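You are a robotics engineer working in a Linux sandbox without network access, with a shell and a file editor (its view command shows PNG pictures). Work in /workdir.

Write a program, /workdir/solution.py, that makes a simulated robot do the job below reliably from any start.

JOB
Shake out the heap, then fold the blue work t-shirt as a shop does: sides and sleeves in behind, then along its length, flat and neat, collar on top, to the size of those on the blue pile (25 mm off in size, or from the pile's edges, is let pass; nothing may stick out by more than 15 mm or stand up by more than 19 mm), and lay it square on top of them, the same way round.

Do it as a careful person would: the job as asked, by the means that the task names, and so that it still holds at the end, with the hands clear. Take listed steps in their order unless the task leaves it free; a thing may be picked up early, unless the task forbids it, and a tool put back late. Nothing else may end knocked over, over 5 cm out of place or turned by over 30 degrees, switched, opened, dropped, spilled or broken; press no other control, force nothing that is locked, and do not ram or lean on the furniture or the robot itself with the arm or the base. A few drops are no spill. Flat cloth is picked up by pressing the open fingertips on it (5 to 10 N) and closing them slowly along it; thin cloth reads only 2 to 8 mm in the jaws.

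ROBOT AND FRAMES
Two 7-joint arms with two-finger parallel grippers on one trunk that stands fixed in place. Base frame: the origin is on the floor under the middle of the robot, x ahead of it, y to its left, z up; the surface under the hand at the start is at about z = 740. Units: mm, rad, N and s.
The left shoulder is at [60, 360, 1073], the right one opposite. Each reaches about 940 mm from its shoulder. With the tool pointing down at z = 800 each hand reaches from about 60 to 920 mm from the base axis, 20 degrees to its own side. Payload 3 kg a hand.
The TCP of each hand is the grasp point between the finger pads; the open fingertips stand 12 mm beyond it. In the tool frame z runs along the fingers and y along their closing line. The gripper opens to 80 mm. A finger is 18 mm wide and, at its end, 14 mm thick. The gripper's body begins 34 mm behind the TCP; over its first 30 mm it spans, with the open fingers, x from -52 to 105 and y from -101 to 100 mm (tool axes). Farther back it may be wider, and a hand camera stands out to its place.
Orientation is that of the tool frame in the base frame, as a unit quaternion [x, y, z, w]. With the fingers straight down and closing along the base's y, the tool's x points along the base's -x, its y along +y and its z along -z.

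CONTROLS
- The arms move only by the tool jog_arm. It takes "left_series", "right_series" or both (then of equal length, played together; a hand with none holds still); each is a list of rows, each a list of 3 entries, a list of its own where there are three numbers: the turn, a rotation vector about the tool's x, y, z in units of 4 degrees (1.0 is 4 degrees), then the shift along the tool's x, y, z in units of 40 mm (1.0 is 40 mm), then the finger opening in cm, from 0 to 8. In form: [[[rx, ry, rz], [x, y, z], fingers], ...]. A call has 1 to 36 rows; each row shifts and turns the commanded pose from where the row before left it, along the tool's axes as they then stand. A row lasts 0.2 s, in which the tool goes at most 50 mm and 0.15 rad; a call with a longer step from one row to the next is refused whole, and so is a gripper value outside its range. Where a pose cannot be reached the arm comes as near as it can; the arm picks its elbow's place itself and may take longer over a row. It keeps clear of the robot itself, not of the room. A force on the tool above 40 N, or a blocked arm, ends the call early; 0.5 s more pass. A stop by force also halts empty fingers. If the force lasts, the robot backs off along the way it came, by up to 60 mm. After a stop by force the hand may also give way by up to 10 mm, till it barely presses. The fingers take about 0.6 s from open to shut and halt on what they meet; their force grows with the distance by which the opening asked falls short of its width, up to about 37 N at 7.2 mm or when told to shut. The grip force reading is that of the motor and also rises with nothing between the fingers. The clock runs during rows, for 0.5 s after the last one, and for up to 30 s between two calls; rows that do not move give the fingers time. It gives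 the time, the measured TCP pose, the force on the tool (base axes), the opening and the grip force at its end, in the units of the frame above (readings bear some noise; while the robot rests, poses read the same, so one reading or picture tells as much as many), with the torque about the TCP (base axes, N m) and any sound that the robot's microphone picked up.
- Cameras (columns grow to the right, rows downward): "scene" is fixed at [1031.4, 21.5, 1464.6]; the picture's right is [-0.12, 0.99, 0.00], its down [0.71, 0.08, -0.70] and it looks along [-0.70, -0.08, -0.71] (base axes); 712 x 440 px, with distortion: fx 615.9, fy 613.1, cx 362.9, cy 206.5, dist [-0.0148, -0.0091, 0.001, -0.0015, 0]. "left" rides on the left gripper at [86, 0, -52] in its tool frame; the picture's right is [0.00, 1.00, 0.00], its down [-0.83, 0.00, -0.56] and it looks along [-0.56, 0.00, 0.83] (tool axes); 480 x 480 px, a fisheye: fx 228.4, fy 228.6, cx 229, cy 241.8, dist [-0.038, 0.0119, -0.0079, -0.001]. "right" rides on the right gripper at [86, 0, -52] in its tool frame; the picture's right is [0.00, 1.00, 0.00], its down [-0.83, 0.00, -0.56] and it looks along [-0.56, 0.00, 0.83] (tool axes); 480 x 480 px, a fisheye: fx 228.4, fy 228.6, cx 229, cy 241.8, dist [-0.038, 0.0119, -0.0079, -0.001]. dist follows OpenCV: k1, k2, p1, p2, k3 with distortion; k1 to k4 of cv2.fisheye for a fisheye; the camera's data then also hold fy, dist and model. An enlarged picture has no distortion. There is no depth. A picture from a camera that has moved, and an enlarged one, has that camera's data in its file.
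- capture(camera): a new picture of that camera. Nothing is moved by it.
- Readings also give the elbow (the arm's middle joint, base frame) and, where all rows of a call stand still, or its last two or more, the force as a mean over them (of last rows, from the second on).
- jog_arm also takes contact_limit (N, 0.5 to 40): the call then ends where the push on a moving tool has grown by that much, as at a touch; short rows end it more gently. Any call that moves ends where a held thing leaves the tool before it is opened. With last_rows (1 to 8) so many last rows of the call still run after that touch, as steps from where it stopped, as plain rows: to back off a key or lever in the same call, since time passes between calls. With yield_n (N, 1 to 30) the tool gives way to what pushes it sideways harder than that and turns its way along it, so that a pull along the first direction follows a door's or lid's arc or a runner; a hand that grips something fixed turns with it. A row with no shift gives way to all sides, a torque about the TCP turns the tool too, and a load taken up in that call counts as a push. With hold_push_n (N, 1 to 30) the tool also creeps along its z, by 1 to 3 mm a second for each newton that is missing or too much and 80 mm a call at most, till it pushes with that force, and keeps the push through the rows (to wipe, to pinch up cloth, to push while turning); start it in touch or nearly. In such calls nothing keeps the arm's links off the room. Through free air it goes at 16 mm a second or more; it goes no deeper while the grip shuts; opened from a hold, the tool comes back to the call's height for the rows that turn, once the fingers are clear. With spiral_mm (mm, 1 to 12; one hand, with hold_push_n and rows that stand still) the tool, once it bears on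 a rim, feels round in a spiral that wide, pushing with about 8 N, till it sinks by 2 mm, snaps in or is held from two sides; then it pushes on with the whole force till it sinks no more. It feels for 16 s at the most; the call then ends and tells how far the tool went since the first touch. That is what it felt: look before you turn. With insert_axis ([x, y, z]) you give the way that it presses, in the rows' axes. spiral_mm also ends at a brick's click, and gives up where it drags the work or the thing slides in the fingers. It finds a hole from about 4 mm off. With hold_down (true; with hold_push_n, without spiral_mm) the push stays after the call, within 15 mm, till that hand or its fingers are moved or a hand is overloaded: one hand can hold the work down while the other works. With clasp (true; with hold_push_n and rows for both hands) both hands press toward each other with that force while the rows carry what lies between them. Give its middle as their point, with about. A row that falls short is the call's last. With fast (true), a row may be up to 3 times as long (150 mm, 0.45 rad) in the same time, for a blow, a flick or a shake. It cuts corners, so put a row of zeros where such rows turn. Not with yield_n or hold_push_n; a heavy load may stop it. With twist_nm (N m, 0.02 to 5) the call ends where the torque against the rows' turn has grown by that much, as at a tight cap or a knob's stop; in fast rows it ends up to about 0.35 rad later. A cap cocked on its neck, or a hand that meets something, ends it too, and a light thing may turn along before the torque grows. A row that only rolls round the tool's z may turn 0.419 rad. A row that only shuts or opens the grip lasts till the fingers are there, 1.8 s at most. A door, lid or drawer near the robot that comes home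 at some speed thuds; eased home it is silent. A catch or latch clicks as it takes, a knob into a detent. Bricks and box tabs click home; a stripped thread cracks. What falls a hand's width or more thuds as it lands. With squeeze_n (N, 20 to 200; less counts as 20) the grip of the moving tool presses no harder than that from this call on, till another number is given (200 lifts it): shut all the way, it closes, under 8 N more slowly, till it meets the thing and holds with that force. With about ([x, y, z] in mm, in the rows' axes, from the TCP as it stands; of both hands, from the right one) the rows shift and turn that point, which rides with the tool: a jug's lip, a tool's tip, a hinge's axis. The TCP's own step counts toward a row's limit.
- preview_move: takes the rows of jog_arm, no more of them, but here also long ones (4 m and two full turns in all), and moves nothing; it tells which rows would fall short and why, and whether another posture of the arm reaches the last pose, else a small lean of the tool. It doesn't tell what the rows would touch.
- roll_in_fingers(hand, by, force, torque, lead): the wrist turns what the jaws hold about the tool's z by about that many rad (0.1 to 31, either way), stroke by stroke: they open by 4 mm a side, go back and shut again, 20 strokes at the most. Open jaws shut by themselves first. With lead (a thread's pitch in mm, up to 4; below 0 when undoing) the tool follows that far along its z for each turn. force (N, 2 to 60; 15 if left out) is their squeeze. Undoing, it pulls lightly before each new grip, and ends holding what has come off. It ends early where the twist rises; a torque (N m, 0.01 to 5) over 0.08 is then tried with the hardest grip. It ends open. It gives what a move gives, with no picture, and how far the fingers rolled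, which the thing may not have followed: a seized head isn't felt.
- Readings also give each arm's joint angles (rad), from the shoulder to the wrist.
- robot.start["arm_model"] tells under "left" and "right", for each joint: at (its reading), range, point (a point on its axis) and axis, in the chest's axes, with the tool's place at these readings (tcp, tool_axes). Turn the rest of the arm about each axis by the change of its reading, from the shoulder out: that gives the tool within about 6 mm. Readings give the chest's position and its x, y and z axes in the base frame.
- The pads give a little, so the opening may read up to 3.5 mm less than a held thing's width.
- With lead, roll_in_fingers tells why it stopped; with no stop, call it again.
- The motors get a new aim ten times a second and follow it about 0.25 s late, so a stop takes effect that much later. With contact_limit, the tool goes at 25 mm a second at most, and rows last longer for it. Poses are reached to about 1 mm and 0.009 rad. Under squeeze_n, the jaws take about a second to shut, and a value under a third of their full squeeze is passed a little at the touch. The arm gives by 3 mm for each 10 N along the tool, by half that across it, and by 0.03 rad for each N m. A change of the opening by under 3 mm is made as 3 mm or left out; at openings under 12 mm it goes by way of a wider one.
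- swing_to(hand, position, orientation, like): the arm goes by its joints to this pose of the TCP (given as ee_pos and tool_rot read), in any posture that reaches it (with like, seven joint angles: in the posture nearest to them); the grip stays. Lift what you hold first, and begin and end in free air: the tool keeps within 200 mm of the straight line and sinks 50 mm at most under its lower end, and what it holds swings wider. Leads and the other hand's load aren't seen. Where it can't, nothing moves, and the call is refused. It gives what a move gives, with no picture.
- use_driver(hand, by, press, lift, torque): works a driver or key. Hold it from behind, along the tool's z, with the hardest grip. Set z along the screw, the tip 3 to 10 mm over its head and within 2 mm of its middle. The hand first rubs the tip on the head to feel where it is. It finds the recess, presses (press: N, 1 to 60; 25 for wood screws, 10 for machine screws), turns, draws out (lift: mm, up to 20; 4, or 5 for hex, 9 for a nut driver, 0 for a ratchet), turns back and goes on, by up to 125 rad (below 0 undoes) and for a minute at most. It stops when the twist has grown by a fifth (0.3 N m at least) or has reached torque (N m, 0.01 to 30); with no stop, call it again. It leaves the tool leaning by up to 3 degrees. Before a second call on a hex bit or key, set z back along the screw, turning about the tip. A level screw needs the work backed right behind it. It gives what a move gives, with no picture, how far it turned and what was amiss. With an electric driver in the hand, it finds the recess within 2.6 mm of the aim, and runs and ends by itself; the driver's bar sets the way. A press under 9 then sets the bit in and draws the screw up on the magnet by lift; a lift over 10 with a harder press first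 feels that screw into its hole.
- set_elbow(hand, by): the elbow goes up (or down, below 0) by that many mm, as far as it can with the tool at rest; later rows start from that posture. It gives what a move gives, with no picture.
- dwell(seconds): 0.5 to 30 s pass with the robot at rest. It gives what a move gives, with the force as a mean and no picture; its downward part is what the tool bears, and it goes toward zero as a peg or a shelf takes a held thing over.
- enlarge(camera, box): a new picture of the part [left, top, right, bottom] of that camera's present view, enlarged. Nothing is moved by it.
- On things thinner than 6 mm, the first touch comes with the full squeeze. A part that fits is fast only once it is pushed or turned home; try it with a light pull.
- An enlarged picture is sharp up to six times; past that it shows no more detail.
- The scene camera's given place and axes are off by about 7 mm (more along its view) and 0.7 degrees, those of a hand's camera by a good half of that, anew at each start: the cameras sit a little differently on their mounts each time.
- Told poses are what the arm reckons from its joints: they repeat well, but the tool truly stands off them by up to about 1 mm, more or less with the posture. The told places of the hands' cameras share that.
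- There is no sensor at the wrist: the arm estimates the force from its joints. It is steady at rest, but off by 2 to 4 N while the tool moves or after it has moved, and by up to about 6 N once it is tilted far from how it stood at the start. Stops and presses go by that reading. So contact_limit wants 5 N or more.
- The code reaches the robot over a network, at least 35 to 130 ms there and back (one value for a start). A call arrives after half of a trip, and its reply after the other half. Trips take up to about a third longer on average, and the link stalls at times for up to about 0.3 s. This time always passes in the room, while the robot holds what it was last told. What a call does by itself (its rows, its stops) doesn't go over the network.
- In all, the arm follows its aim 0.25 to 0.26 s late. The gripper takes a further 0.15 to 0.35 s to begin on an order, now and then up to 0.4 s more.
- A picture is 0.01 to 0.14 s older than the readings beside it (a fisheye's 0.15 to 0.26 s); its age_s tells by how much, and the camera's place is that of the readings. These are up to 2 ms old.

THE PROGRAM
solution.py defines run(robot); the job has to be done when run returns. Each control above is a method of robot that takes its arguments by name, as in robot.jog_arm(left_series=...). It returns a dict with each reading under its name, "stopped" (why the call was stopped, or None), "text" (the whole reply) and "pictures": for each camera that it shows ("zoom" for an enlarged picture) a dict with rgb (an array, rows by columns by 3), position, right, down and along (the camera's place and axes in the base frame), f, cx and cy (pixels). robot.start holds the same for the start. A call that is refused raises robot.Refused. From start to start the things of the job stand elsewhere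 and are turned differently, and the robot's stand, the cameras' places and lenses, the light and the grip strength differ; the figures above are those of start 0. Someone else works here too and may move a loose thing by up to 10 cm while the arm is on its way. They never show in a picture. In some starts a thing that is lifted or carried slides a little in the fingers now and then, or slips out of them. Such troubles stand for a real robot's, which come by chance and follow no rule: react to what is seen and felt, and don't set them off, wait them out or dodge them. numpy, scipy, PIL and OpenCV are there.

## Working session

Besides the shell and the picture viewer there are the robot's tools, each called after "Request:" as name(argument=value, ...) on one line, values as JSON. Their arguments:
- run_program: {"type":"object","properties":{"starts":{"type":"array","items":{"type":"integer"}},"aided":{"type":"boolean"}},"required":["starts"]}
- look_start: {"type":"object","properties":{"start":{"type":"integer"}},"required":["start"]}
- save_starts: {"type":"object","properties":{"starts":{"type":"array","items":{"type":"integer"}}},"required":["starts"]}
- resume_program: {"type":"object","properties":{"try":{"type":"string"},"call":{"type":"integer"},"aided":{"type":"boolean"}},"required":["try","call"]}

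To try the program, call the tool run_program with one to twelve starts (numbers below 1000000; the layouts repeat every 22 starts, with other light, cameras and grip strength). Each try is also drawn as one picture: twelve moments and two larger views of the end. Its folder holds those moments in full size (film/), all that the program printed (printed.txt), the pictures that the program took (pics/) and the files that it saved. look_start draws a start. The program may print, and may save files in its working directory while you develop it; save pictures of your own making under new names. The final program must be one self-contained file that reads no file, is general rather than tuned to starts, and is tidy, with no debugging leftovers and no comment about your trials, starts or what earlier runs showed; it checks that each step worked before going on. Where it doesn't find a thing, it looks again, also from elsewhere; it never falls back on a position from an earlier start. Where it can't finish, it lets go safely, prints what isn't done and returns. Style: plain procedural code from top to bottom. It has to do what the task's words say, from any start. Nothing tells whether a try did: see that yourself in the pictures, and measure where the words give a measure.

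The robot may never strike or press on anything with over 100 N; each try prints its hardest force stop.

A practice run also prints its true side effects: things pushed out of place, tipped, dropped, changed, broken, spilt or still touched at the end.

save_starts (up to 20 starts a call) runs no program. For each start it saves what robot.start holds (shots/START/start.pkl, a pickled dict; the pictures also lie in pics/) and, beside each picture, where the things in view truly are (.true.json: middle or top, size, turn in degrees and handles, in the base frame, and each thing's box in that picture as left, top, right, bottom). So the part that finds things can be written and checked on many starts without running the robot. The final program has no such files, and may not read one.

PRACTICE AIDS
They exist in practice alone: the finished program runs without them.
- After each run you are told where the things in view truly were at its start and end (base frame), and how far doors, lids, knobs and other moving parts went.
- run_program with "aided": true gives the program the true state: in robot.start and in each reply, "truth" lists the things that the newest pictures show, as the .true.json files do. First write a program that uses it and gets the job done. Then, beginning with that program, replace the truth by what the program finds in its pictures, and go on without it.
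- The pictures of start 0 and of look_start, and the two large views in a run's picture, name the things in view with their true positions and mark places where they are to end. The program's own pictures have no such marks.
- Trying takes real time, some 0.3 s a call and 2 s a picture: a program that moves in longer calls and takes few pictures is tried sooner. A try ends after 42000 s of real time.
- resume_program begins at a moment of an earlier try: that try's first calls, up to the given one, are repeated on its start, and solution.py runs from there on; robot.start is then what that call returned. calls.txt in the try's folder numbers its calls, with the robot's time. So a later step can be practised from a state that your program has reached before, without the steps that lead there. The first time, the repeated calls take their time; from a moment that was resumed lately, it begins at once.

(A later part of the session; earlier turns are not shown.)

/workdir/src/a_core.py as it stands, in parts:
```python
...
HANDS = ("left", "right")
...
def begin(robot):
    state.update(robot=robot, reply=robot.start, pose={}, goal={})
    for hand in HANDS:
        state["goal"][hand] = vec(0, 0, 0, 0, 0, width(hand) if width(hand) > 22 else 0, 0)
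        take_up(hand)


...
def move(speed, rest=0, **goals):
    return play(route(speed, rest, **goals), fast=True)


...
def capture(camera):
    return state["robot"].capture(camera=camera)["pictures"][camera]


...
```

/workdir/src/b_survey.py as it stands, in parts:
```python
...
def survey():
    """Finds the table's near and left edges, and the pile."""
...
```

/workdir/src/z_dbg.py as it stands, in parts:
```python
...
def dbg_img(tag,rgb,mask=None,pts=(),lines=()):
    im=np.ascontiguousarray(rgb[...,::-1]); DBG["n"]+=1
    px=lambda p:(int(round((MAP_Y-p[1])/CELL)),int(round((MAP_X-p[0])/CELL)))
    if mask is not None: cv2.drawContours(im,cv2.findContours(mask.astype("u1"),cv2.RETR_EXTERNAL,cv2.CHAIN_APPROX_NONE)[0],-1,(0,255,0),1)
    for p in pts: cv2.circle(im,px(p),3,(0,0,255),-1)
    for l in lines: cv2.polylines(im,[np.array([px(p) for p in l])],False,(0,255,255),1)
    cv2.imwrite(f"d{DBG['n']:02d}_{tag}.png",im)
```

```bash
cd /workdir && cat src/c_unfold.py src/d_fold.py
```

```text
# ---------------------------------------------------------------- shaking out

def heap_tip():
    """Looks down on the heap and gives its most outstanding end and the way that it points."""
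    middle = vec(state["near"] + 260, state["left"] - 170)
    for _ in range(3):
        view, mask, _ = shirt_in(look(330, left=(min(middle[0], 560) - 30, middle[1]))["left"], 8)
        points = XY[mask].astype(float)
        offset, middle = np.linalg.norm(points.mean(0) - middle), points.mean(0)
        if offset < 90:
            break
    end, outward = tip_of(points, np.linalg.norm(points - middle, axis=1))
    dbg_img("heap", view, mask, [end])
    return end, outward


def hold_by_diagonal():
    """Shakes the shirt out from one end and takes the end that then hangs lowest in the other hand."""
    near = state["near"]
    end, outward = heap_tip()
    move(500, right=(near + 200, -600, 330, 60, 0))
    pinch(60, 6, 140, left=(end - 22 * outward, np.clip(near_angle(heading(-outward), -70), -200, 60)))
    x = max(near + 170, 500)
    rows = route(520, left=[(x, 20, 340, -20), (x, -40, 890, -40)])
    rows = route(700, 1, rows, left=[(x, -40, 790), (x, -40, 890)] * 2)
    play(route(300, 2, rows, left=(x, -230, 790)), fast=True)
    dbg("hang")
    move(300, rest=1, left=[(x, -120, 730), (x, 200, 560, -60), (x, 430, 470, -80)],
         right=[(None,), (None,), (x + 40, -170, 270, 60, -12)])
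    view, mask, _ = shirt_in(capture("right"), 5)
    points = XY[mask].astype(float)
    end, outward = tip_of(points, -points[:, 1])
    dbg_img("tail", view, mask, [end]); dbg("tail", end=end, out=outward)
    pinch(50, 4, right=(end - 20 * outward, np.clip(near_angle(heading(-outward), 90), 30, 150)))


def hold_by_side():
    """Drags the diagonal over the table, so that a shoulder lies flat, and moves the left hand to it."""
    x, y = max(state["near"] + 80, 410), min(-380, state["left"] - 610)
    rows = route(450, 2, right=[(x + 60, place("right")[1] - 120, 290, 90), (x, y, 550, 90, 25)],
                 left=[(x + 60, y + 640, 550, -80), (x, y + 645, 550, -90, 25)])
    rows = route(350, 0, rows, right=[(x, y, 470), (x + 300, y, 220, 90, 10), (x + 310, y + 30, 220)],
                 left=[(x, y + 645, 470), (x + 300, y + 645, 220, -90, 10), (x + 330, y + 590, 60, -60, 0)])
    play(rows, fast=True)
    let_go(55, 150, left=(0, 0))
    view, mask, rim = shirt_in(look(290, left=(x + 70, y + 370))["left"])
    fit, miss = fit_side(rim, -1, 125)
    spot = on_table(fit, (-138, 615))
    dbg_img("third", view, mask, [spot], [on_table(fit, side_points(-1))]); dbg("third", fit=fit, miss=miss)
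    pinch(50, 2, left=(spot, near_angle(fit[2] + 180, -60)))


def tauten(steps=7):
    """Draws the hands apart until the cloth between them begins to pull."""
    def pull():
        return (state["reply"]["right_force"][1] - state["reply"]["left_force"][1]) / 2

    for _ in range(steps):
        log("   span", round(place("left")[1] - place("right")[1]), "pull", round(pull(), 1))
        if pull() > 3:
            break
        move(80, left=place("left") + [0, 7, 0], right=place("right") - [0, 7, 0])
    return place("left")[1] - place("right")[1]


def lay_sideways(span, yaw):
    """Hangs the shirt from its side, shakes it and drags it down onto the table toward the robot."""
    end = max(state["near"] + 15, 320)
    y = max(min(state["left"] - 75, 150), state["pile_left"] + 640)
    x = end + 260

    def both(x, height, spread):
        return {"left": (x, y, height, -90, 0), "right": (x, y - spread, height, yaw, 0)}

    def through(speed, rest, after, *stations):
        return route(speed, rest, after, **{h: [s[h] for s in stations] for h in HANDS})

    if span is None:
        play(through(450, 0, None, both(x, 400, 440), both(x, 600, 515)), fast=True)
        span = tauten() - 10
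        rows = None
    else:
        rows = through(350, 0, None, both(x + 30, 300, span), both(x, 600, span))
    rows = through(700, 1, rows, *[both(x, 510, span), both(x, 600, span)] * 2)
    far = min(end + 540, 885, state["near"] + 555)
    rows = through(300, 1, rows, both(far - 60, 540, span), both(far, 520, span))
    rows = through(250, 0, rows, both(far - 10, (far - end) / 1.12, span), both(end, 12 if yaw < 0 else 30, span))
    play(rows, fast=True)
    dbg("laid")
    let_go(left=(0, 25), right=(0, -20 if yaw < 0 else 0))
    return vec(end + 230, y - 300)


def look_along(middle):
    """The shirt's rim, each half as the nearer hand sees it."""
    pictures = look(left=middle + [0, 170], right=middle - [0, 170])
    views = {h: shirt_in(pictures[h]) for h in HANDS}
    rim = np.vstack([views["left"][2][views["left"][2][:, 1] > middle[1]],
                     views["right"][2][views["right"][2][:, 1] <= middle[1]]])
    view = np.where(XY[..., 1:] > middle[1], views["left"][0], views["right"][0])
    return view, rim


def hem_corner(rim, up):
    """The far corner of the hem of a shirt that lies with its collar to the left."""
    out = turned(up, -90)
    scores = rim @ (out - up)
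    return rim[scores > scores.max() - 3].mean(0)


def hold_by_fold_line(middle):
    """Takes the shirt, lying face up, at both ends of the line on which its far side is to be folded."""
    view, rim = look_along(middle)
    fit, miss = fit_side(rim, 1, 90, 30)
    up = turned([1, 0], fit[2])
    out = turned(up, -90)
    shoulder = on_table(fit, (136, 616))
    corner = hem_corner(rim, up)
    edge = rim[(np.abs((rim - corner) @ out + 92) < 12) & ((rim - corner) @ up < 120)]
    hem = edge.mean(0) + 15 * up
    dbg_img("faceup", view, None, [shoulder, corner, hem], [on_table(fit, side_points(1))]); dbg("faceup", fit=fit, miss=miss, span=np.linalg.norm(shoulder - hem))
    yaw = heading(shoulder - hem) - 180
    pinch(50, 2, left=(shoulder, yaw), right=(hem, yaw))
    return np.linalg.norm(shoulder - hem)


# ---------------------------------------------------------------- folding

WIDTH = 277.0


def crease_of(rim):
    """The near edge of the shirt: a point on it and the way to the collar."""
    low, high = rim[:, 1].min() + 60, rim[:, 1].max() - 70
    near = [rim[np.abs(rim[:, 1] - y) < 5] for y in np.arange(low, high, 10)]
    point, up = fit_line(np.array([p[np.argmin(p[:, 0])] for p in near if len(p)]))
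    return point, up * np.sign(up[1])


def fold_far_side(middle):
    """Folds the far side and its sleeve over the back of the shirt, which lies face down."""
    view, rim = look_along(middle)
    fit, miss = fit_side(rim, 1, 90, 30)
    crease, up = crease_of(rim)
    out = turned(up, -90)
    corner = hem_corner(rim, up) + 14 * (up - out)
    inset = 22
    while True:
        sleeve = on_table(fit, vec(330, 468) - inset * unit((114, -84)))
        if np.linalg.norm(sleeve - SHOULDER["left"][:2]) < 865 or inset > 90:
            break
        inset += 4
    radial = heading(sleeve - SHOULDER["left"][:2])
    yaw = radial if np.linalg.norm(sleeve - SHOULDER["left"][:2]) > 775 or DBG["radial"] else heading(up) - 180
    dbg_img("facedown", view, None, [sleeve, corner, crease], [on_table(fit, side_points(1))]); dbg("facedown", fit=fit, miss=miss, inset=inset, yaw=yaw, hemwidth=(corner - crease) @ out + 14, armpit=(on_table(fit, SIDE[6]) - crease) @ out)
    pinch(45, 2, left=(sleeve, yaw), right=(corner, heading(up) - 180))
    goals = {}
    for hand, spot in (("left", sleeve), ("right", corner)):
        flap = max((spot - crease) @ out - WIDTH, 20)
        line = spot - flap * out
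        goals[hand] = [(*(line + along * flap * out), height, None, pitch) for along, height, pitch in
                       ((0.6, 0.55 * flap, 0), (0, 0.85 * flap, 0), (-0.6, 0.55 * flap + 5, -20), (-1, 18, -25))]
        if hand == "right" or yaw < -60:
            goals[hand] = [g[:3] for g in goals[hand]]
    move(220, **goals)
    let_go(24, left=-25 * out, right=-20 * out)
    return crease + WIDTH / 2 * out


def fold_length(middle):
    """Takes the strip by its shoulders, turns it collar to the robot and lays it down folded over."""
    view, rim = look_along(middle)
    crease, up = crease_of(rim)
    out = turned(up, -90)
    across, along = (rim - crease) @ out, (rim - crease) @ up
    widths = [across[np.abs(along - a) < 8].max() for a in np.linspace(along.min() + 30, along.max() - 60, 7)]
    spots = []
    for side in (widths[-1] - 24, 24):
        top = along[np.abs(across - side) < 6].max()
        spots.append(crease + side * out + (top - 16) * up)
    span = np.linalg.norm(spots[0] - spots[1])
    hang = (spots[0] + spots[1] - 2 * crease) @ up / 2 - along.min()
    dbg_img("strip", view, None, spots); dbg("strip", widths=np.array(widths), span=span, hang=hang, length=np.ptp(along))
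    yaw = heading(out)
    pinch(50, 4, left=(spots[0], yaw - 180), right=(spots[1], yaw))
    start = (spots[0] + spots[1]) / 2
    fold, y = max(state["near"] + 60, 350), min(state["left"] - 165, 60)

    def through(speed, rest, after, *stations):
        return route(speed, rest, after, **{
            hand: [(*(vec(x, y) + turned([side * span / 2, 0], turn)), height, turn - 90 - 90 * side)
                   for x, y, height, turn in stations] for hand, side in (("left", 1), ("right", -1))})

    rows = through(300, 0, None, (start[0] + 20, start[1] - 90, 200, 15), (start[0] + 70, y - 40, 450, 50),
                   (fold + 290, y, hang + 25, 90))
    play(through(300, 3, rows, (fold + 320, y, hang + 15, 90)), fast=True)
    dbg("hanging", "scene")
    rows = through(220, 1, None, (fold + 300, y, hang - 5, 90), (fold - 50, y, hang - 320, 90))
    play(through(220, 0, rows, (fold + 60, y, hang - 345, 90), (fold + 305, y, 30, 90)), fast=True)
    let_go(24, left=(25, 0), right=(25, 0))
    return vec(fold + 170, y)
```

```bash
cd /workdir && cat src/z_dbg.py xh.py exp011.py build.sh; echo ------; cat exp.py
```

```text
import time, pickle
DBG={"t0":time.time(),"n":0,"k":0,"close":(5,3),"radial":False,"calls":0}
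def log(*a):
    with open("log.txt","a") as f: print(*a,file=f)
def truth():
    for t in state["reply"].get("truth", []):
        if t["name"].startswith("blue work"): DBG["truth"]=t
    return DBG.get("truth")
def ints(v): return np.round(np.asarray(v,float)).astype(int).tolist()
def dbg_keep(pictures):
    DBG["k"]+=1; pickle.dump((pictures,{k:v for k,v in state.items() if k in ("near","left","pile_left","pile_xy")},state["reply"].get("truth")),open(f"k{DBG['k']:02d}.pkl","wb"))
def dbg_reply(paths):
    r=state["reply"]; s=f"   jog t={r['time']:.1f} rows={len(next(iter(paths.values())))}"
    for h in paths:
        p,R=state["pose"][h]; q,Q=measured(h)
        s+=f" | {h[0]} {ints(q)} err={ints(q-p)} {np.degrees((R.inv()*Q).magnitude()):.1f}deg F={ints(r[h+'_force'])} w={width(h)} q={np.round(r[h+'_joint angles'],1).tolist()}"
    extra=[l for l in r["text"].split("\n") if not l.startswith(("time","left_","right_","chest","left joints","right joints")) and "so far" not in l]
    log(s, "!! "+r["stopped"] if r["stopped"] else "", *["!! "+e for e in extra if e!=r["stopped"]])
def dbg(tag,*cams, **kw):
    r=state["reply"]; t=truth()
    log(f"[{tag}] t={r['time']:.1f} wall={time.time()-DBG['t0']:.0f}", *[f"{k}={np.round(np.asarray(v,float),1).tolist() if isinstance(v,(np.ndarray,float,np.floating)) else v}" for k,v in kw.items()], *([ "own",ints(t["own_corners"]),"neck",ints(t["neck"]),"top",t["top_z"],"open",t["lies_open"]] if t else []))
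    if t:
        x={k:v for k,v in t.items() if k not in ("name","own_corners","neck","top_z","lies_open","corners","centre","box")}
        if x: log("    more",x)
    for c in cams: dbg_img(tag+"_"+c, capture(c)["rgb"])
def dbg_img(tag,rgb,mask=None,pts=(),lines=()):
    im=np.ascontiguousarray(rgb[...,::-1]); DBG["n"]+=1
    px=lambda p:(int(round((MAP_Y-p[1])/CELL)),int(round((MAP_X-p[0])/CELL)))
    if mask is not None: cv2.drawContours(im,cv2.findContours(mask.astype("u1"),cv2.RETR_EXTERNAL,cv2.CHAIN_APPROX_NONE)[0],-1,(0,255,0),1)
    for p in pts: cv2.circle(im,px(p),3,(0,0,255),-1)
    for l in lines: cv2.polylines(im,[np.array([px(p) for p in l])],False,(0,255,255),1)
    cv2.imwrite(f"d{DBG['n']:02d}_{tag}.png",im)
def resume_state(robot, **known):
    begin(robot); state.update(known)
def watch(tag, cam="left"):
    dbg(tag); dbg_img(tag, capture(cam)["rgb"])
def pile_outline(c, yaw):
    return [c + turned(p, yaw) for p in ((-177,-138),(171,-138),(171,138),(-177,138),(-177,-138))]
def inspect_pile(tag, c, yaw):
    p=look(300, right=c)["right"]
    dbg_img(tag+"_top", from_above(p,60)[0][:, 300:].copy() if False else np.roll(from_above(p,60)[0],-300,1), None, [], [[q+[0,600] for q in pile_outline(c,yaw)]])
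    dbg(tag)
    move(500, rest=1, right=(c[0]-40, c[1]+230, 100, -60, 10))
    dbg_img(tag+"_side", capture("right")["rgb"])
def shut(hands, rows, push=8, rest=2):
    for attempt in range(3):
        series={}
        for h in hands:
            w0=state["goal"][h][5] if attempt==0 else max(width(h)-2,0)
            series[h+"_series"]=[[[0,0,0],[0,0,0],float(w)/10] for w in [w0]*2+list(np.linspace(w0,0,rows+1)[1:])+[0]*rest]
        state["reply"]=state["robot"].jog_arm(**series,hold_push_n=push)
        dbg_reply({h:[] for h in hands})
        for h in hands: take_up(h); state["goal"][h][5]=0
        if not state["reply"]["stopped"]: break
        rows=1
def pinch2(opening,height,rows=4,push=8,**spots):
    move(500,**{h:[(*xy,height+70,yaw,0,opening,roll),(*xy,height+15)] for h,(xy,yaw,roll) in spots.items()})
    play(route(60,**{h:(*xy,height) for h,(xy,yaw,roll) in spots.items()}))
    shut(spots,rows,push); dbg("pinched")
def thing(name):
    return [(t["centre"],t["yaw"]) for t in state["reply"].get("truth",[]) if name in t["name"]]
def views(tag,hand,c,h=230,yaw=0):
    P=[]
    for dx,dy in ((60,110),(60,0),(60,-110),(150,0),(-10,0)):
        move(600,rest=2,**{hand:(c[0]+dx,c[1]+dy,h,yaw,-12,80,0)}); P.append(capture(hand))
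    pickle.dump((P,c,state["reply"].get("truth")),open(f"views_{tag}.pkl","wb"))
def run(robot):
    begin(robot)
    c=ints(truth()["centre"][:2])
    k={649:0,585:3,613:2,607:6,536:1,496:5}.get(c[0],0)
    DBG["close"]={0:(3,2),3:(1,4),2:(4,0)}.get(k,(5,3)); DBG["radial"]=k==5
    survey()
    hold_by_diagonal()
    hold_by_side()
    middle=lay_sideways(None,90)
    span=hold_by_fold_line(middle)
    middle=lay_sideways(span,-90)
    strip=fold_far_side(middle)
    packet=fold_length(vec(strip[0]+40,middle[1]))
    move(400,right=(packet[0],-420,300,0))
    view,mask,rim=shirt_in(look(left=packet)["left"],12)
    dbg_img("packet",view,mask); dbg("packet","scene",rect=np.r_[cv2.minAreaRect(rim.astype("f4"))[1]])
#!/bin/bash
cat src/[a-x]_*.py src/z_dbg.py xh.py exp.py > solution.py && python3 -m py_compile solution.py && date
------
def run(robot):
    resume_state(robot, near=286., left=228., pile_left=-561.)
    b=vec(516,-724); yaw=-3; out=turned([0,1],yaw)
    move(500, left=(500,200,300,0,0), right=[(*(b-195*out),150,90+yaw,10,80),(*(b-195*out),20)])
    move(60,right=(None,None,3))
    far=b+out*440
    move(150,rest=1,right=tuple(far-170*out))
    move(300,right=[tuple(far-195*out),(None,None,150)])
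    look(300,right=far); log(thing("folded"),thing("board"))
    c=vec(*max(thing("folded"),key=lambda t:t[0][2])[0][:2]); yaw=max(thing("folded"),key=lambda t:t[0][2])[1]+90
    up=turned([1,0],yaw); side=turned([0,1],yaw)
    spots={"left":vec(668,150),"right":vec(662,-58)}
    span=np.linalg.norm(spots["left"]-spots["right"])
    move(500,right=(620,-100,200,90,0),left=(620,180,200,-90,0))
    pinch2(64,8,push=10,left=(spots["left"],-90,-11),right=(spots["right"],90,11))
    def both(p,h,roll=0): return {"left":(*(p+side*span/2),h,yaw-90,0,0,-roll),"right":(*(p-side*span/2),h,yaw+90,0,0,roll)}
    def go(speed,rest,*st): move(speed,rest,**{h:[s[h] for s in st] for h in HANDS})
    m=(spots["left"]+spots["right"])/2; L=305
    go(200,1,both(m-[25,0],100),both(m-[110,0],230),both(m-[220,0],L+25),both(m-[250,0],L+85))
    watch("hang","scene")
    n=c-177*up
    go(200,2,both(n-5*up,L+85))
    watch("over","right")
    go(120,1,both(n,L+47),both(n+90*up,47+L-30),both(n+180*up,47+205),both(n+255*up,47+110,5),both(n+295*up,47+45,10),both(n+308*up,47+12,15))
    dbg("down")
    let_go(30,left=45*up,right=45*up)
    move(500,left=(500,250,330,0,0))
    views("pile","right",c,240)
    log(thing("folded"),thing("board"))
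    yaw=-3
    move(500,right=[(*(far+215*out),170,90+yaw,-33,80),(*(far+200*out),20)])
    move(60,right=(None,None,6))
    move(150,rest=1,right=tuple(b+166*out))
    move(300,right=[tuple(b+200*out),(None,None,170)])
    inspect_pile("end",vec(509,-727),-2)
```

View /workdir/start0/pics/000_scene.png

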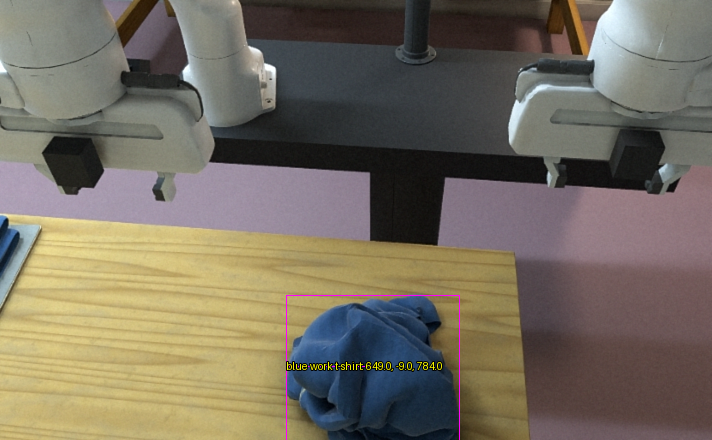

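```bash
cd /workdir && ls runs | tr '\n' ' '; ls runs/011_start3; grep -v "^   jog" runs/011_start3/log.txt | cut -c1-260; cat t4.py fake.py; cat start0/pics/000_scene.true.json 2>/dev/null | head -100
```

```text
004_start0 005_start0 005_start22 005_start44 006_start0 006_start1 006_start10 006_start11 006_start2 006_start3 006_start4 006_start5 006_start6 006_start7 006_start8 006_start9 007_start0 007_start1 007_start2 007_start3 007_start5 007_start6 008_start7 009_start0 009_start1 009_start2 009_start3 009_start5 009_start6 010_start0 010_start1 010_start3 010_start4 010_start5 010_start8 011_start0 011_start1 011_start2 011_start3 011_start5 011_start6 012_start3 013_start3 014_start3 015_start3 016_start3 calls.txt
d01_table.png
d02_heap.png
d03_tail.png
d04_third.png
d05_faceup.png
d06_facedown.png
d07_strip.png
d08_hanging_scene.png
d09_packet.png
d10_packet_scene.png
film
film.png
k01.pkl
k02.pkl
k03.pkl
k04.pkl
k05.pkl
k06.pkl
k07.pkl
log.txt
pics
printed.txt
solution.py
[survey] t=2.0 wall=3 near=286.0 left=228.0 pile=[496.2, -732.1] pile_left=-561.0 own [[567, 124, 744], [605, 22, 742], [449, 98, 752], [638, 105, 741]] neck [564, -83, 744] top 885.0 open 0.12
[pinched] t=14.2 wall=316 own [[567, 124, 744], [605, 22, 742], [446, 86, 756], [638, 105, 741]] neck [564, -83, 744] top 884.0 open 0.11
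[hang] t=20.2 wall=555 own [[616, -378, 839], [490, -294, 1049], [495, -225, 1527], [486, -310, 935]] neck [528, -184, 1278] top 1568.0 open 0.09
[tail] t=25.4 wall=734 end=[574.2, -28.8] out=[0.1, -1.0] own [[572, -34, 757], [503, 353, 697], [500, 445, 1222], [470, 143, 741]] neck [510, 424, 917] top 1239.0 open 0.18
[pinched] t=31.9 wall=1002 own [[566, -39, 758], [502, 353, 697], [500, 444, 1222], [470, 143, 741]] neck [510, 423, 918] top 1239.0 open 0.18
[third] t=42.3 wall=1344 fit=[1002.8, -324.5, 132.9] miss=4.8 own [[712, -382, 971], [600, -153, 741], [773, 264, 712], [415, -166, 741]] neck [572, 172, 742] top 990.0 open 0.46
[pinched] t=52.3 wall=1612 own [[712, -383, 971], [600, -153, 742], [756, 261, 704], [414, -144, 741]] neck [553, 159, 742] top 991.0 open 0.45
   span 515 pull 0.1
   span 529 pull 1.1
   span 543 pull 1.4
   span 557 pull 3.0
   span 571 pull 2.2
   span 585 pull 3.7
[laid] t=66.8 wall=2003 own [[313, -456, 785], [732, -408, 742], [821, 145, 747], [462, 64, 750]] neck [446, 213, 742] top 797.0 open 0.81
[faceup] t=72.2 wall=2086 fit=[538.6, -427.2, 96.4] miss=2.2 span=605.8 own [[308, -461, 744], [732, -408, 742], [821, 145, 747], [463, 64, 750]] neck [447, 214, 742] top 778.0 open 0.82
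[pinched] t=82.7 wall=2301 own [[306, -463, 742], [710, -413, 742], [805, 156, 748], [470, 67, 742]] neck [471, 217, 742] top 768.0 open 0.81
[laid] t=92.3 wall=2561 own [[659, -490, 742], [389, -463, 747], [516, 88, 751], [800, 51, 743]] neck [449, 184, 742] top 768.0 open 0.74
[facedown] t=98.5 wall=2631 fit=[425.0, -463.5, 86.0] miss=3.0 inset=22 yaw=-27.2 hemwidth=361.2 armpit=368.4 own [[659, -490, 742], [399, -462, 747], [517, 87, 751], [800, 51, 743]] neck [450, 184, 742] top 761.0 open 0.75
[pinched] t=108.4 wall=2801 own [[651, -486, 753], [412, -465, 747], [518, 87, 751], [794, 29, 742]] neck [451, 184, 742] top 765.0 open 0.74
[strip] t=120.8 wall=3199 widths=[247.6, 249.7, 245.9, 246.1, 246.2, 250.4, 252.6] span=204.6 hang=662.2 length=690.1 own [[481, -481, 751], [411, -465, 747], [517, 86, 747], [441, 0, 755]] neck [451, 184, 742] top 793.0 open 0.49
[pinched] t=135.1 wall=3486 own [[476, -468, 751], [406, -452, 747], [515, 102, 747], [443, 16, 755]] neck [455, 187, 745] top 794.0 open 0.48
[hanging] t=139.5 wall=3617 own [[704, 59, 777], [698, 16, 792], [670, 86, 1286], [684, 110, 1223]] neck [660, 74, 1412] top 1433.0 open 0.06
[packet] t=153.4 wall=3890 rect=[267.8, 331.1] own [[698, 88, 742], [686, 19, 753], [513, 46, 745], [525, 157, 752]] neck [679, 77, 768] top 789.0 open 0.24
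import os,sys; exec(open('solution.py').read()); from fake import Fake
os.makedirs('/tmp/x',exist_ok=True); os.chdir('/tmp/x')
dbg_keep=lambda *a:None; dbg_img=lambda *a,**k:None
FULL=np.vstack([SIDE[:-1],[(230,0),(-230,0)],(SIDE[:-1]*[-1,1])[::-1]])
def synth(poly):
    m=np.zeros(MAP_SHAPE,np.uint8); cv2.fillPoly(m,[np.round(np.c_[(MAP_Y-poly[:,1])/CELL,(MAP_X-poly[:,0])/CELL]).astype(np.int32)],1)
    rim=max(cv2.findContours(m,cv2.RETR_EXTERNAL,cv2.CHAIN_APPROX_NONE)[0],key=len)[:,0]
    return np.zeros(MAP_SHAPE+(3,),np.uint8),m>0,XY[rim[:,1],rim[:,0]].astype(float)
cur={}
shirt_in=lambda *a: synth(cur['p'])
for near,left,pl in ((385,195,-530),(350,100,-640),(245,260,-480)):
    print('==',near,left); begin(Fake()); state.update(near=near,left=left,pile_left=pl)
    T=lambda s: print('  ',s,round(state['reply']['time'],1))
    heap_tip=lambda:(vec(near+110,left-150),vec(-.94,.34))
    cur['p']=np.array([(near+130,-90),(near+230,-90),(near+230,200),(near+130,200)],float)
    hold_by_diagonal(); T('diag')
    x,y=max(near+80,410),min(-380,left-610)
    cur['p']=on_table(vec(x+420,y-50,125),FULL); hold_by_side(); T('side')
    middle=lay_sideways(None,90); T('lay1')
    end=middle[0]-230
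    cur['p']=on_table(vec(end+200,middle[1]-320,90),FULL); span=hold_by_fold_line(middle); T('foldline')
    middle=lay_sideways(span,-90); T('lay2')
    P=FULL.copy(); P[:,0]=np.maximum(P[:,0],-138)
    cur['p']=on_table(vec(end+138,middle[1]-320,90),P); strip=fold_far_side(middle); T('far')
    P[:,0]=np.minimum(P[:,0],138); cur['p']=on_table(vec(end+138,middle[1]-320,90),P)
    fold_length(vec(strip[0]+40,middle[1])); T('len')
"""Kinematic stand-in for the robot: checks rows and reach offline."""
import numpy as np, pickle, kin
from scipy.spatial.transform import Rotation as Rot
class Fake:
    class Refused(Exception): pass
    def __init__(s, start=0):
        s.start=pickle.load(open(f'/workdir/shots/{start}/start.pkl','rb')); s.t=0
        s.q={h:np.array(s.start[h+'_joint angles']) for h in ('left','right')}
        s.cmd={h:(np.array(s.start[h+'_ee_pos']),Rot.from_quat(s.start[h+'_tool_rot'])) for h in s.q}; s.w={h:80 for h in s.q}
    def reply(s):
        r={'stopped':None,'text':'','time':s.t,'pictures':s.start['pictures']}
        for h in s.q:
            p,R,_,_=kin.fk(h,s.q[h]); r[h+'_ee_pos']=p; r[h+'_tool_rot']=Rot.from_matrix(R).as_quat(); r[h+'_force']=[0,0,0]; r[h+'_grip_width']=max(s.w[h],3); r[h+'_joint angles']=s.q[h]
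        return r
    def jog_arm(s, left_series=None, right_series=None, fast=False, **kw):
        n=len(left_series or right_series); s.t+=0.5+0.2*n; worst={}; gap=1e9
        for k in range(n):
            for h,rows in (('left',left_series),('right',right_series)):
                if not rows: continue
                t,d,g=rows[k]; assert np.linalg.norm(d)*40<=(150 if fast else 50)+1e-6 and np.radians(np.linalg.norm(t)*4)<=(0.45 if fast else 0.15)+1e-6 and 0<=g<=8,(rows[k])
                p,R=s.cmd[h]; p=p+R.apply(np.array(d)*40); R=R*Rot.from_rotvec(np.array(t)*4,degrees=True); s.cmd[h]=(p,R); s.w[h]=g*10
                s.q[h],e,a=kin.ik(h,p,R,s.q[h],25)
                if e+3*a>max(4,worst.get(h,[0])[0]): worst[h]=(e+3*a,k,n,np.round(p),round(e),round(a),np.round(s.q[h],2))
            P={}
            for h in s.q:
                t,R,pts,_=kin.fk(h,s.q[h]); body=[t-R[:,2]*65+R[:,1]*y for y in (-70,0,70)]+[t-R[:,2]*52+R[:,0]*70]
                P[h]=np.vstack([np.linspace(pts[3],pts[4],6),np.linspace(pts[4],pts[6],2),np.linspace(pts[6],t-R[:,2]*65,3),body])
            gap=min(gap,np.linalg.norm(P['left'][:,None]-P['right'][None],axis=2).min())
        for h,v in worst.items(): print('  SHORT',f't={s.t:.1f}',h,*v[1:])
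        if gap<150: print('  CLOSE',f't={s.t:.1f}',round(gap),np.round(s.cmd['left'][0]),np.round(s.cmd['right'][0]))
        return s.reply()
    def capture(s,camera): return s.reply()
    def swing_to(s,hand,position,orientation,like=None):
        R=Rot.from_quat(orientation); s.q[hand],e,a=kin.ik(hand,position,R,like,200); s.cmd[hand]=(np.array(position),R); s.t+=3; print('  swing',hand,round(e),round(a)); return s.reply()
```

```bash
cd /workdir && cat grid.py; python3 grid.py 2 800 runs/011_start3/d02_heap.png runs/011_start3/d03_tail.png runs/011_start3/d04_third.png runs/011_start3/d05_faceup.png runs/011_start3/d06_facedown.png runs/011_start3/d07_strip.png; ls shots/3/pics; python3 -c "
import json;print(json.dumps(json.load(open('shots/3/pics/000_scene.true.json')))[:3000])"; python3 - <<'E'
import pickle
p,s,t=pickle.load(open('/workdir/runs/011_start3/k01.pkl','rb'))
for x in t: print(x)
E
```

```text
import sys,cv2,numpy as np,glob,os
# grid.py cols width files... ; table maps (500x800) are cropped
cols,w=int(sys.argv[1]),int(sys.argv[2]); ims=[]
for f in sys.argv[3:]:
    im=cv2.imread(f)
    if im is None: continue
    if im.shape[:2]==(500,800): im=im[70:490,60:620]
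    h=int(w*0.75); s=min(w/im.shape[1],h/im.shape[0]); im=cv2.resize(im,None,fx=s,fy=s,interpolation=cv2.INTER_AREA if s<1 else cv2.INTER_CUBIC)
    c=np.zeros((h,w,3),'u1'); c[:im.shape[0],:im.shape[1]]=im[:h,:w]
    cv2.putText(c,f.replace('runs/','').replace('start','s')[:-4],(3,13),0,0.42,(0,255,255),1); ims.append(c)
while len(ims)%cols: ims.append(np.zeros_like(ims[0]))
cv2.imwrite('m.png',np.vstack([np.hstack(ims[i:i+cols]) for i in range(0,len(ims),cols)]))
000_left.json
000_left.png
000_left.true.json
000_right.json
000_right.png
000_right.true.json
000_scene.json
000_scene.png
000_scene.true.json
{"time_s": 0.0, "things": [{"name": "blue work t-shirt", "centre": [585.0, 31.0, 784.0], "corners": [[431.0, 81.0, 747.0], [492.0, -64.0, 742.0], [666.0, -25.0, 802.0], [647.0, 127.0, 743.0]], "top_z": 885.0, "own_corners": [[567.0, 124.0, 744.0], [605.0, 22.0, 742.0], [449.0, 98.0, 752.0], [638.0, 105.0, 741.0]], "lies_open": 0.12, "neck": [564.0, -83.0, 744.0], "box": [291, 244, 465, 399]}]}
{'name': 'blue work t-shirt', 'centre': [585.0, 31.0, 784.0], 'corners': [[431.0, 81.0, 747.0], [492.0, -64.0, 742.0], [666.0, -25.0, 802.0], [647.0, 127.0, 743.0]], 'top_z': 885.0, 'own_corners': [[567.0, 124.0, 744.0], [605.0, 22.0, 742.0], [449.0, 98.0, 752.0], [638.0, 105.0, 741.0]], 'lies_open': 0.12, 'neck': [564.0, -83.0, 744.0]}
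{'name': 'folded blue t-shirt', 'centre': [509.0, -727.0, 777.0], 'size': [286.0, 372.0, 20.0], 'yaw': -92.0, 'tilt': 0, 'foot_top_z': [768.0, 787.0]}
{'name': 'folded blue t-shirt', 'centre': [526.0, -726.0, 757.0], 'size': [286.0, 372.0, 20.0], 'yaw': -94.0, 'tilt': 0, 'foot_top_z': [744.0, 770.0]}
{'name': 'shirt board', 'centre': [516.0, -724.0, 744.0], 'size': [320.0, 390.0, 8.0], 'yaw': -93.0, 'tilt': 0, 'foot_top_z': [740.0, 748.0]}
```

View /workdir/m.png

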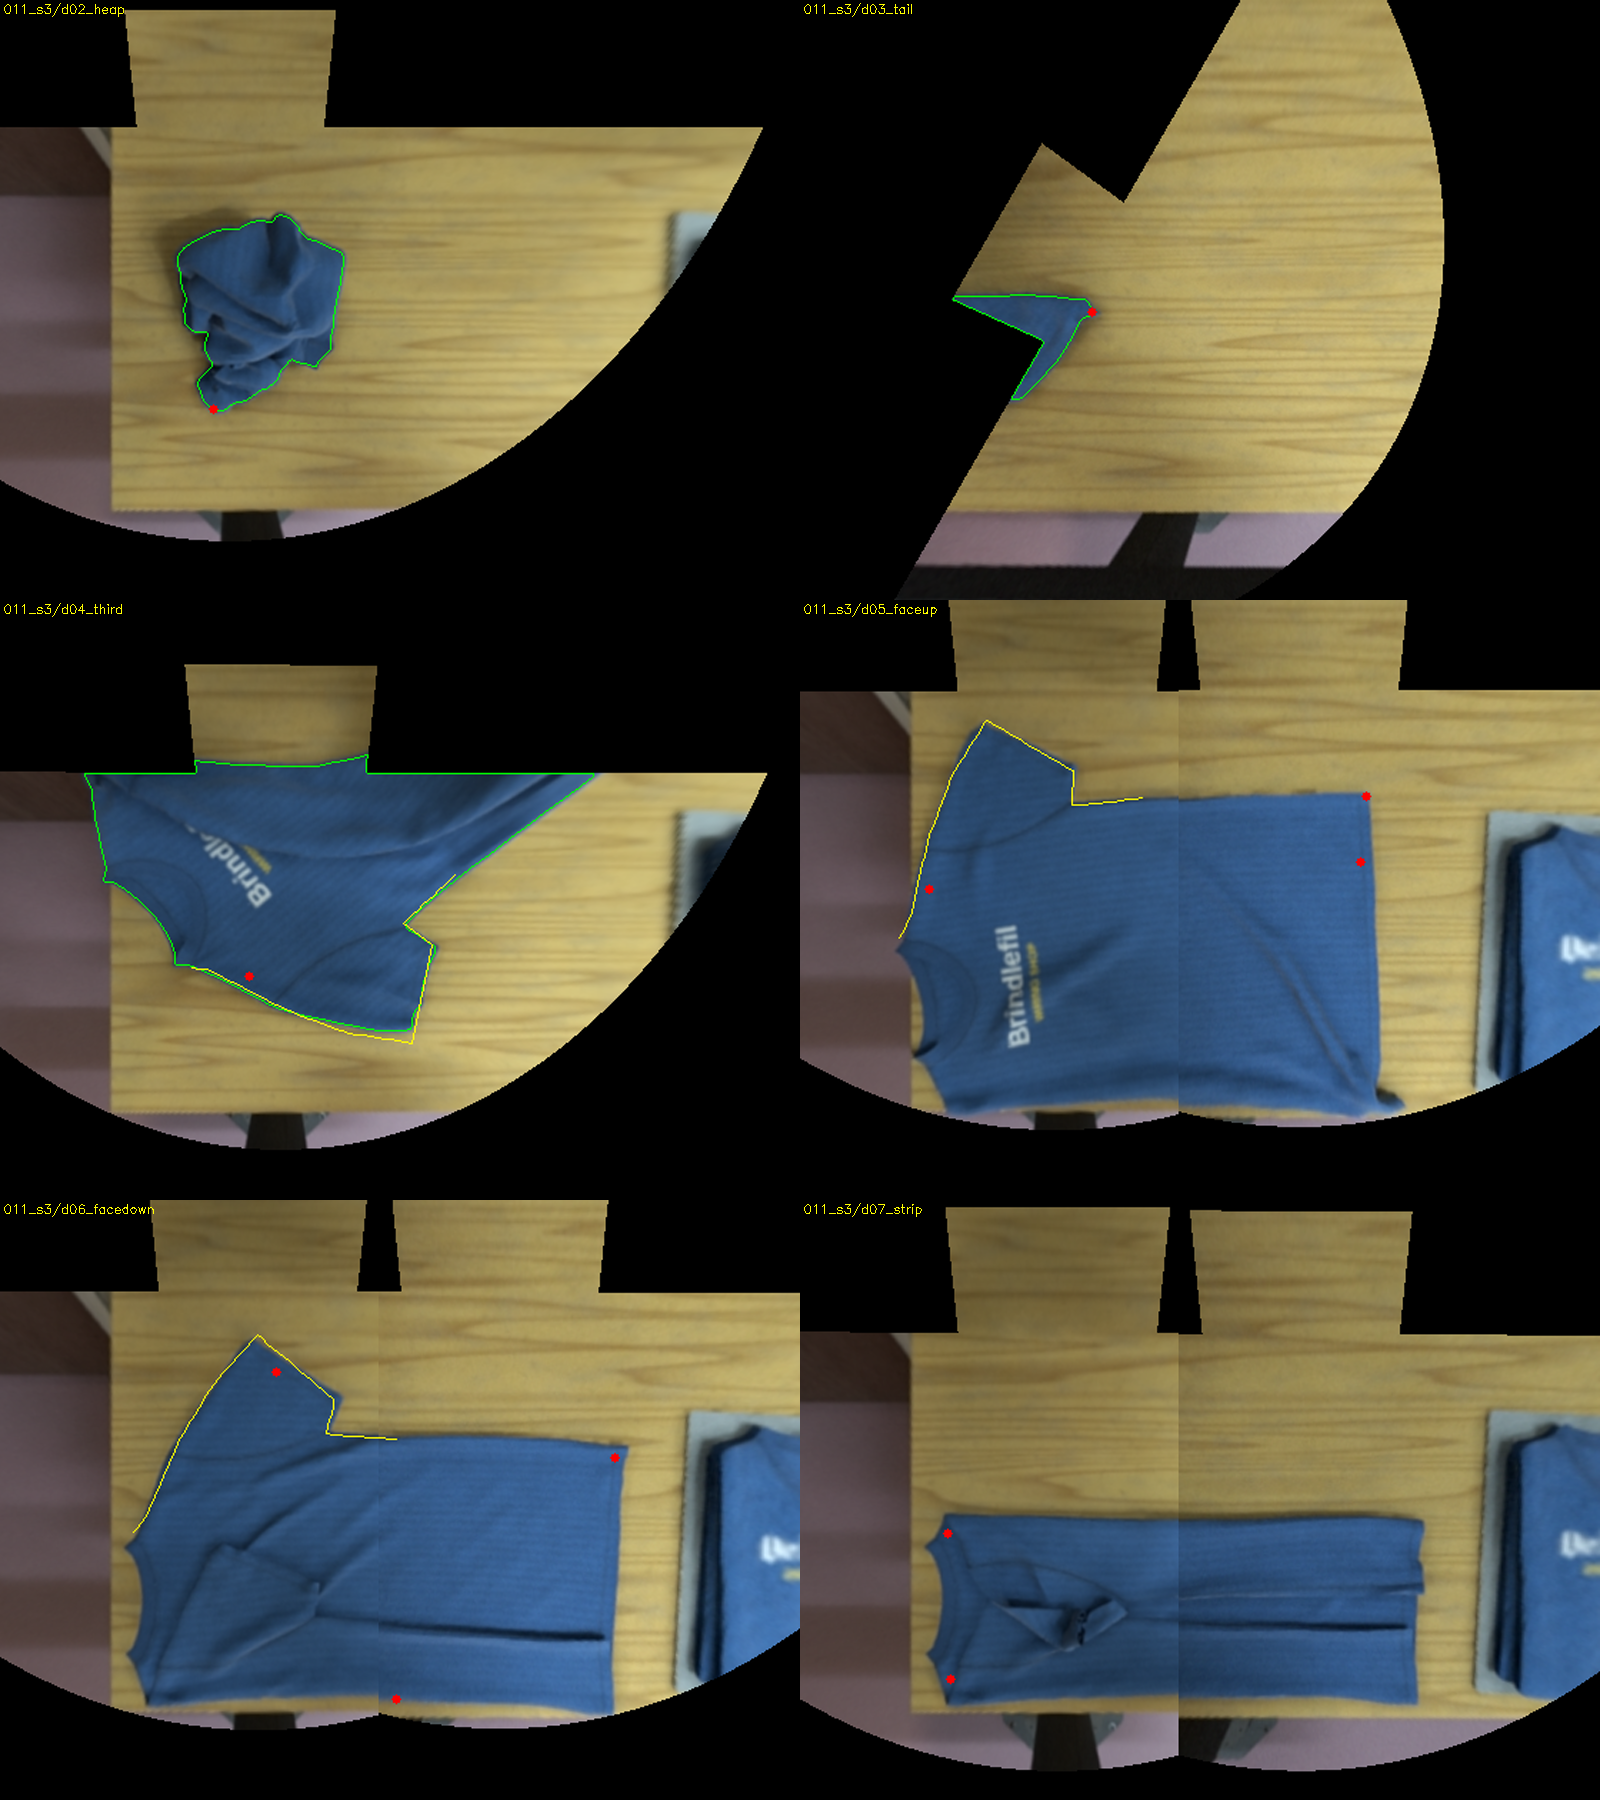

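```bash
cd /workdir && for s in 1 5; do grep -n "!!" runs/009_start$s/log.txt | head -4 | cut -c1-520; done; python3 - <<'E'
import pickle,numpy as np
for s in range(22):
    try: st=pickle.load(open(f'/workdir/shots/{s}/start.pkl','rb'))
    except Exception as e: print(s,'-'); continue
    print(s,np.round(st['pictures']['scene']['position']),np.round(st['pictures']['scene']['along'],2))
E
cat > exp.py <<'E'
def run(robot):
    begin(robot)
    survey()
    move(500, left=[(450,200,400,0,30),(520,200,480,0,95)], right=[(450,-300,400,0,30),(520,-300,480,0,95)])
    P=[capture(h) for h in HANDS]
    for h,p in zip(HANDS,P): dbg_img("up_"+h,p["rgb"])
    pickle.dump(P,open("up.pkl","wb"))
E
./build.sh
```

```text
0 [1031.   22. 1465.] [-0.7  -0.08 -0.71]
1 [ 224.  550. 1465.] [ 0.26 -0.73 -0.64]
2 [ 997.  185. 1463.] [-0.65 -0.3  -0.7 ]
3 [ 131. -534. 1358.] [ 0.5   0.73 -0.47]
4 [ 897. -163. 1566.] [-0.57  0.09 -0.82]
5 [ 854.   30. 1553.] [-0.63  0.03 -0.78]
6 [ 721. -280. 1534.] [-0.35  0.45 -0.82]
7 [1009.   17. 1514.] [-0.68 -0.04 -0.73]
8 [ 956.  468. 1443.] [-0.59 -0.47 -0.66]
9 [ 191.  634. 1393.] [ 0.42 -0.76 -0.49]
10 [ 310. -605. 1408.] [ 0.32  0.79 -0.53]
11 [ 851.  185. 1601.] [-0.47 -0.37 -0.8 ]
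12 [ 212. -565. 1384.] [ 0.41  0.75 -0.51]
13 [ 360. -495. 1415.] [ 0.06  0.78 -0.62]
14 [ 375. -511. 1388.] [ 0.05  0.83 -0.56]
15 [ 365. -690. 1399.] [ 0.18  0.85 -0.5 ]
16 [1022.  412. 1327.] [-0.69 -0.5  -0.53]
17 [ 914.  165. 1607.] [-0.55 -0.29 -0.78]
18 [ 364. -564. 1418.] [ 0.11  0.79 -0.6 ]
19 [ 183. -609. 1356.] [ 0.36  0.8  -0.49]
20 [ 304.  660. 1445.] [ 0.22 -0.73 -0.64]
21 [ 174.  612. 1371.] [ 0.5  -0.72 -0.48]
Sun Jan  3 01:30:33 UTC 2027
```

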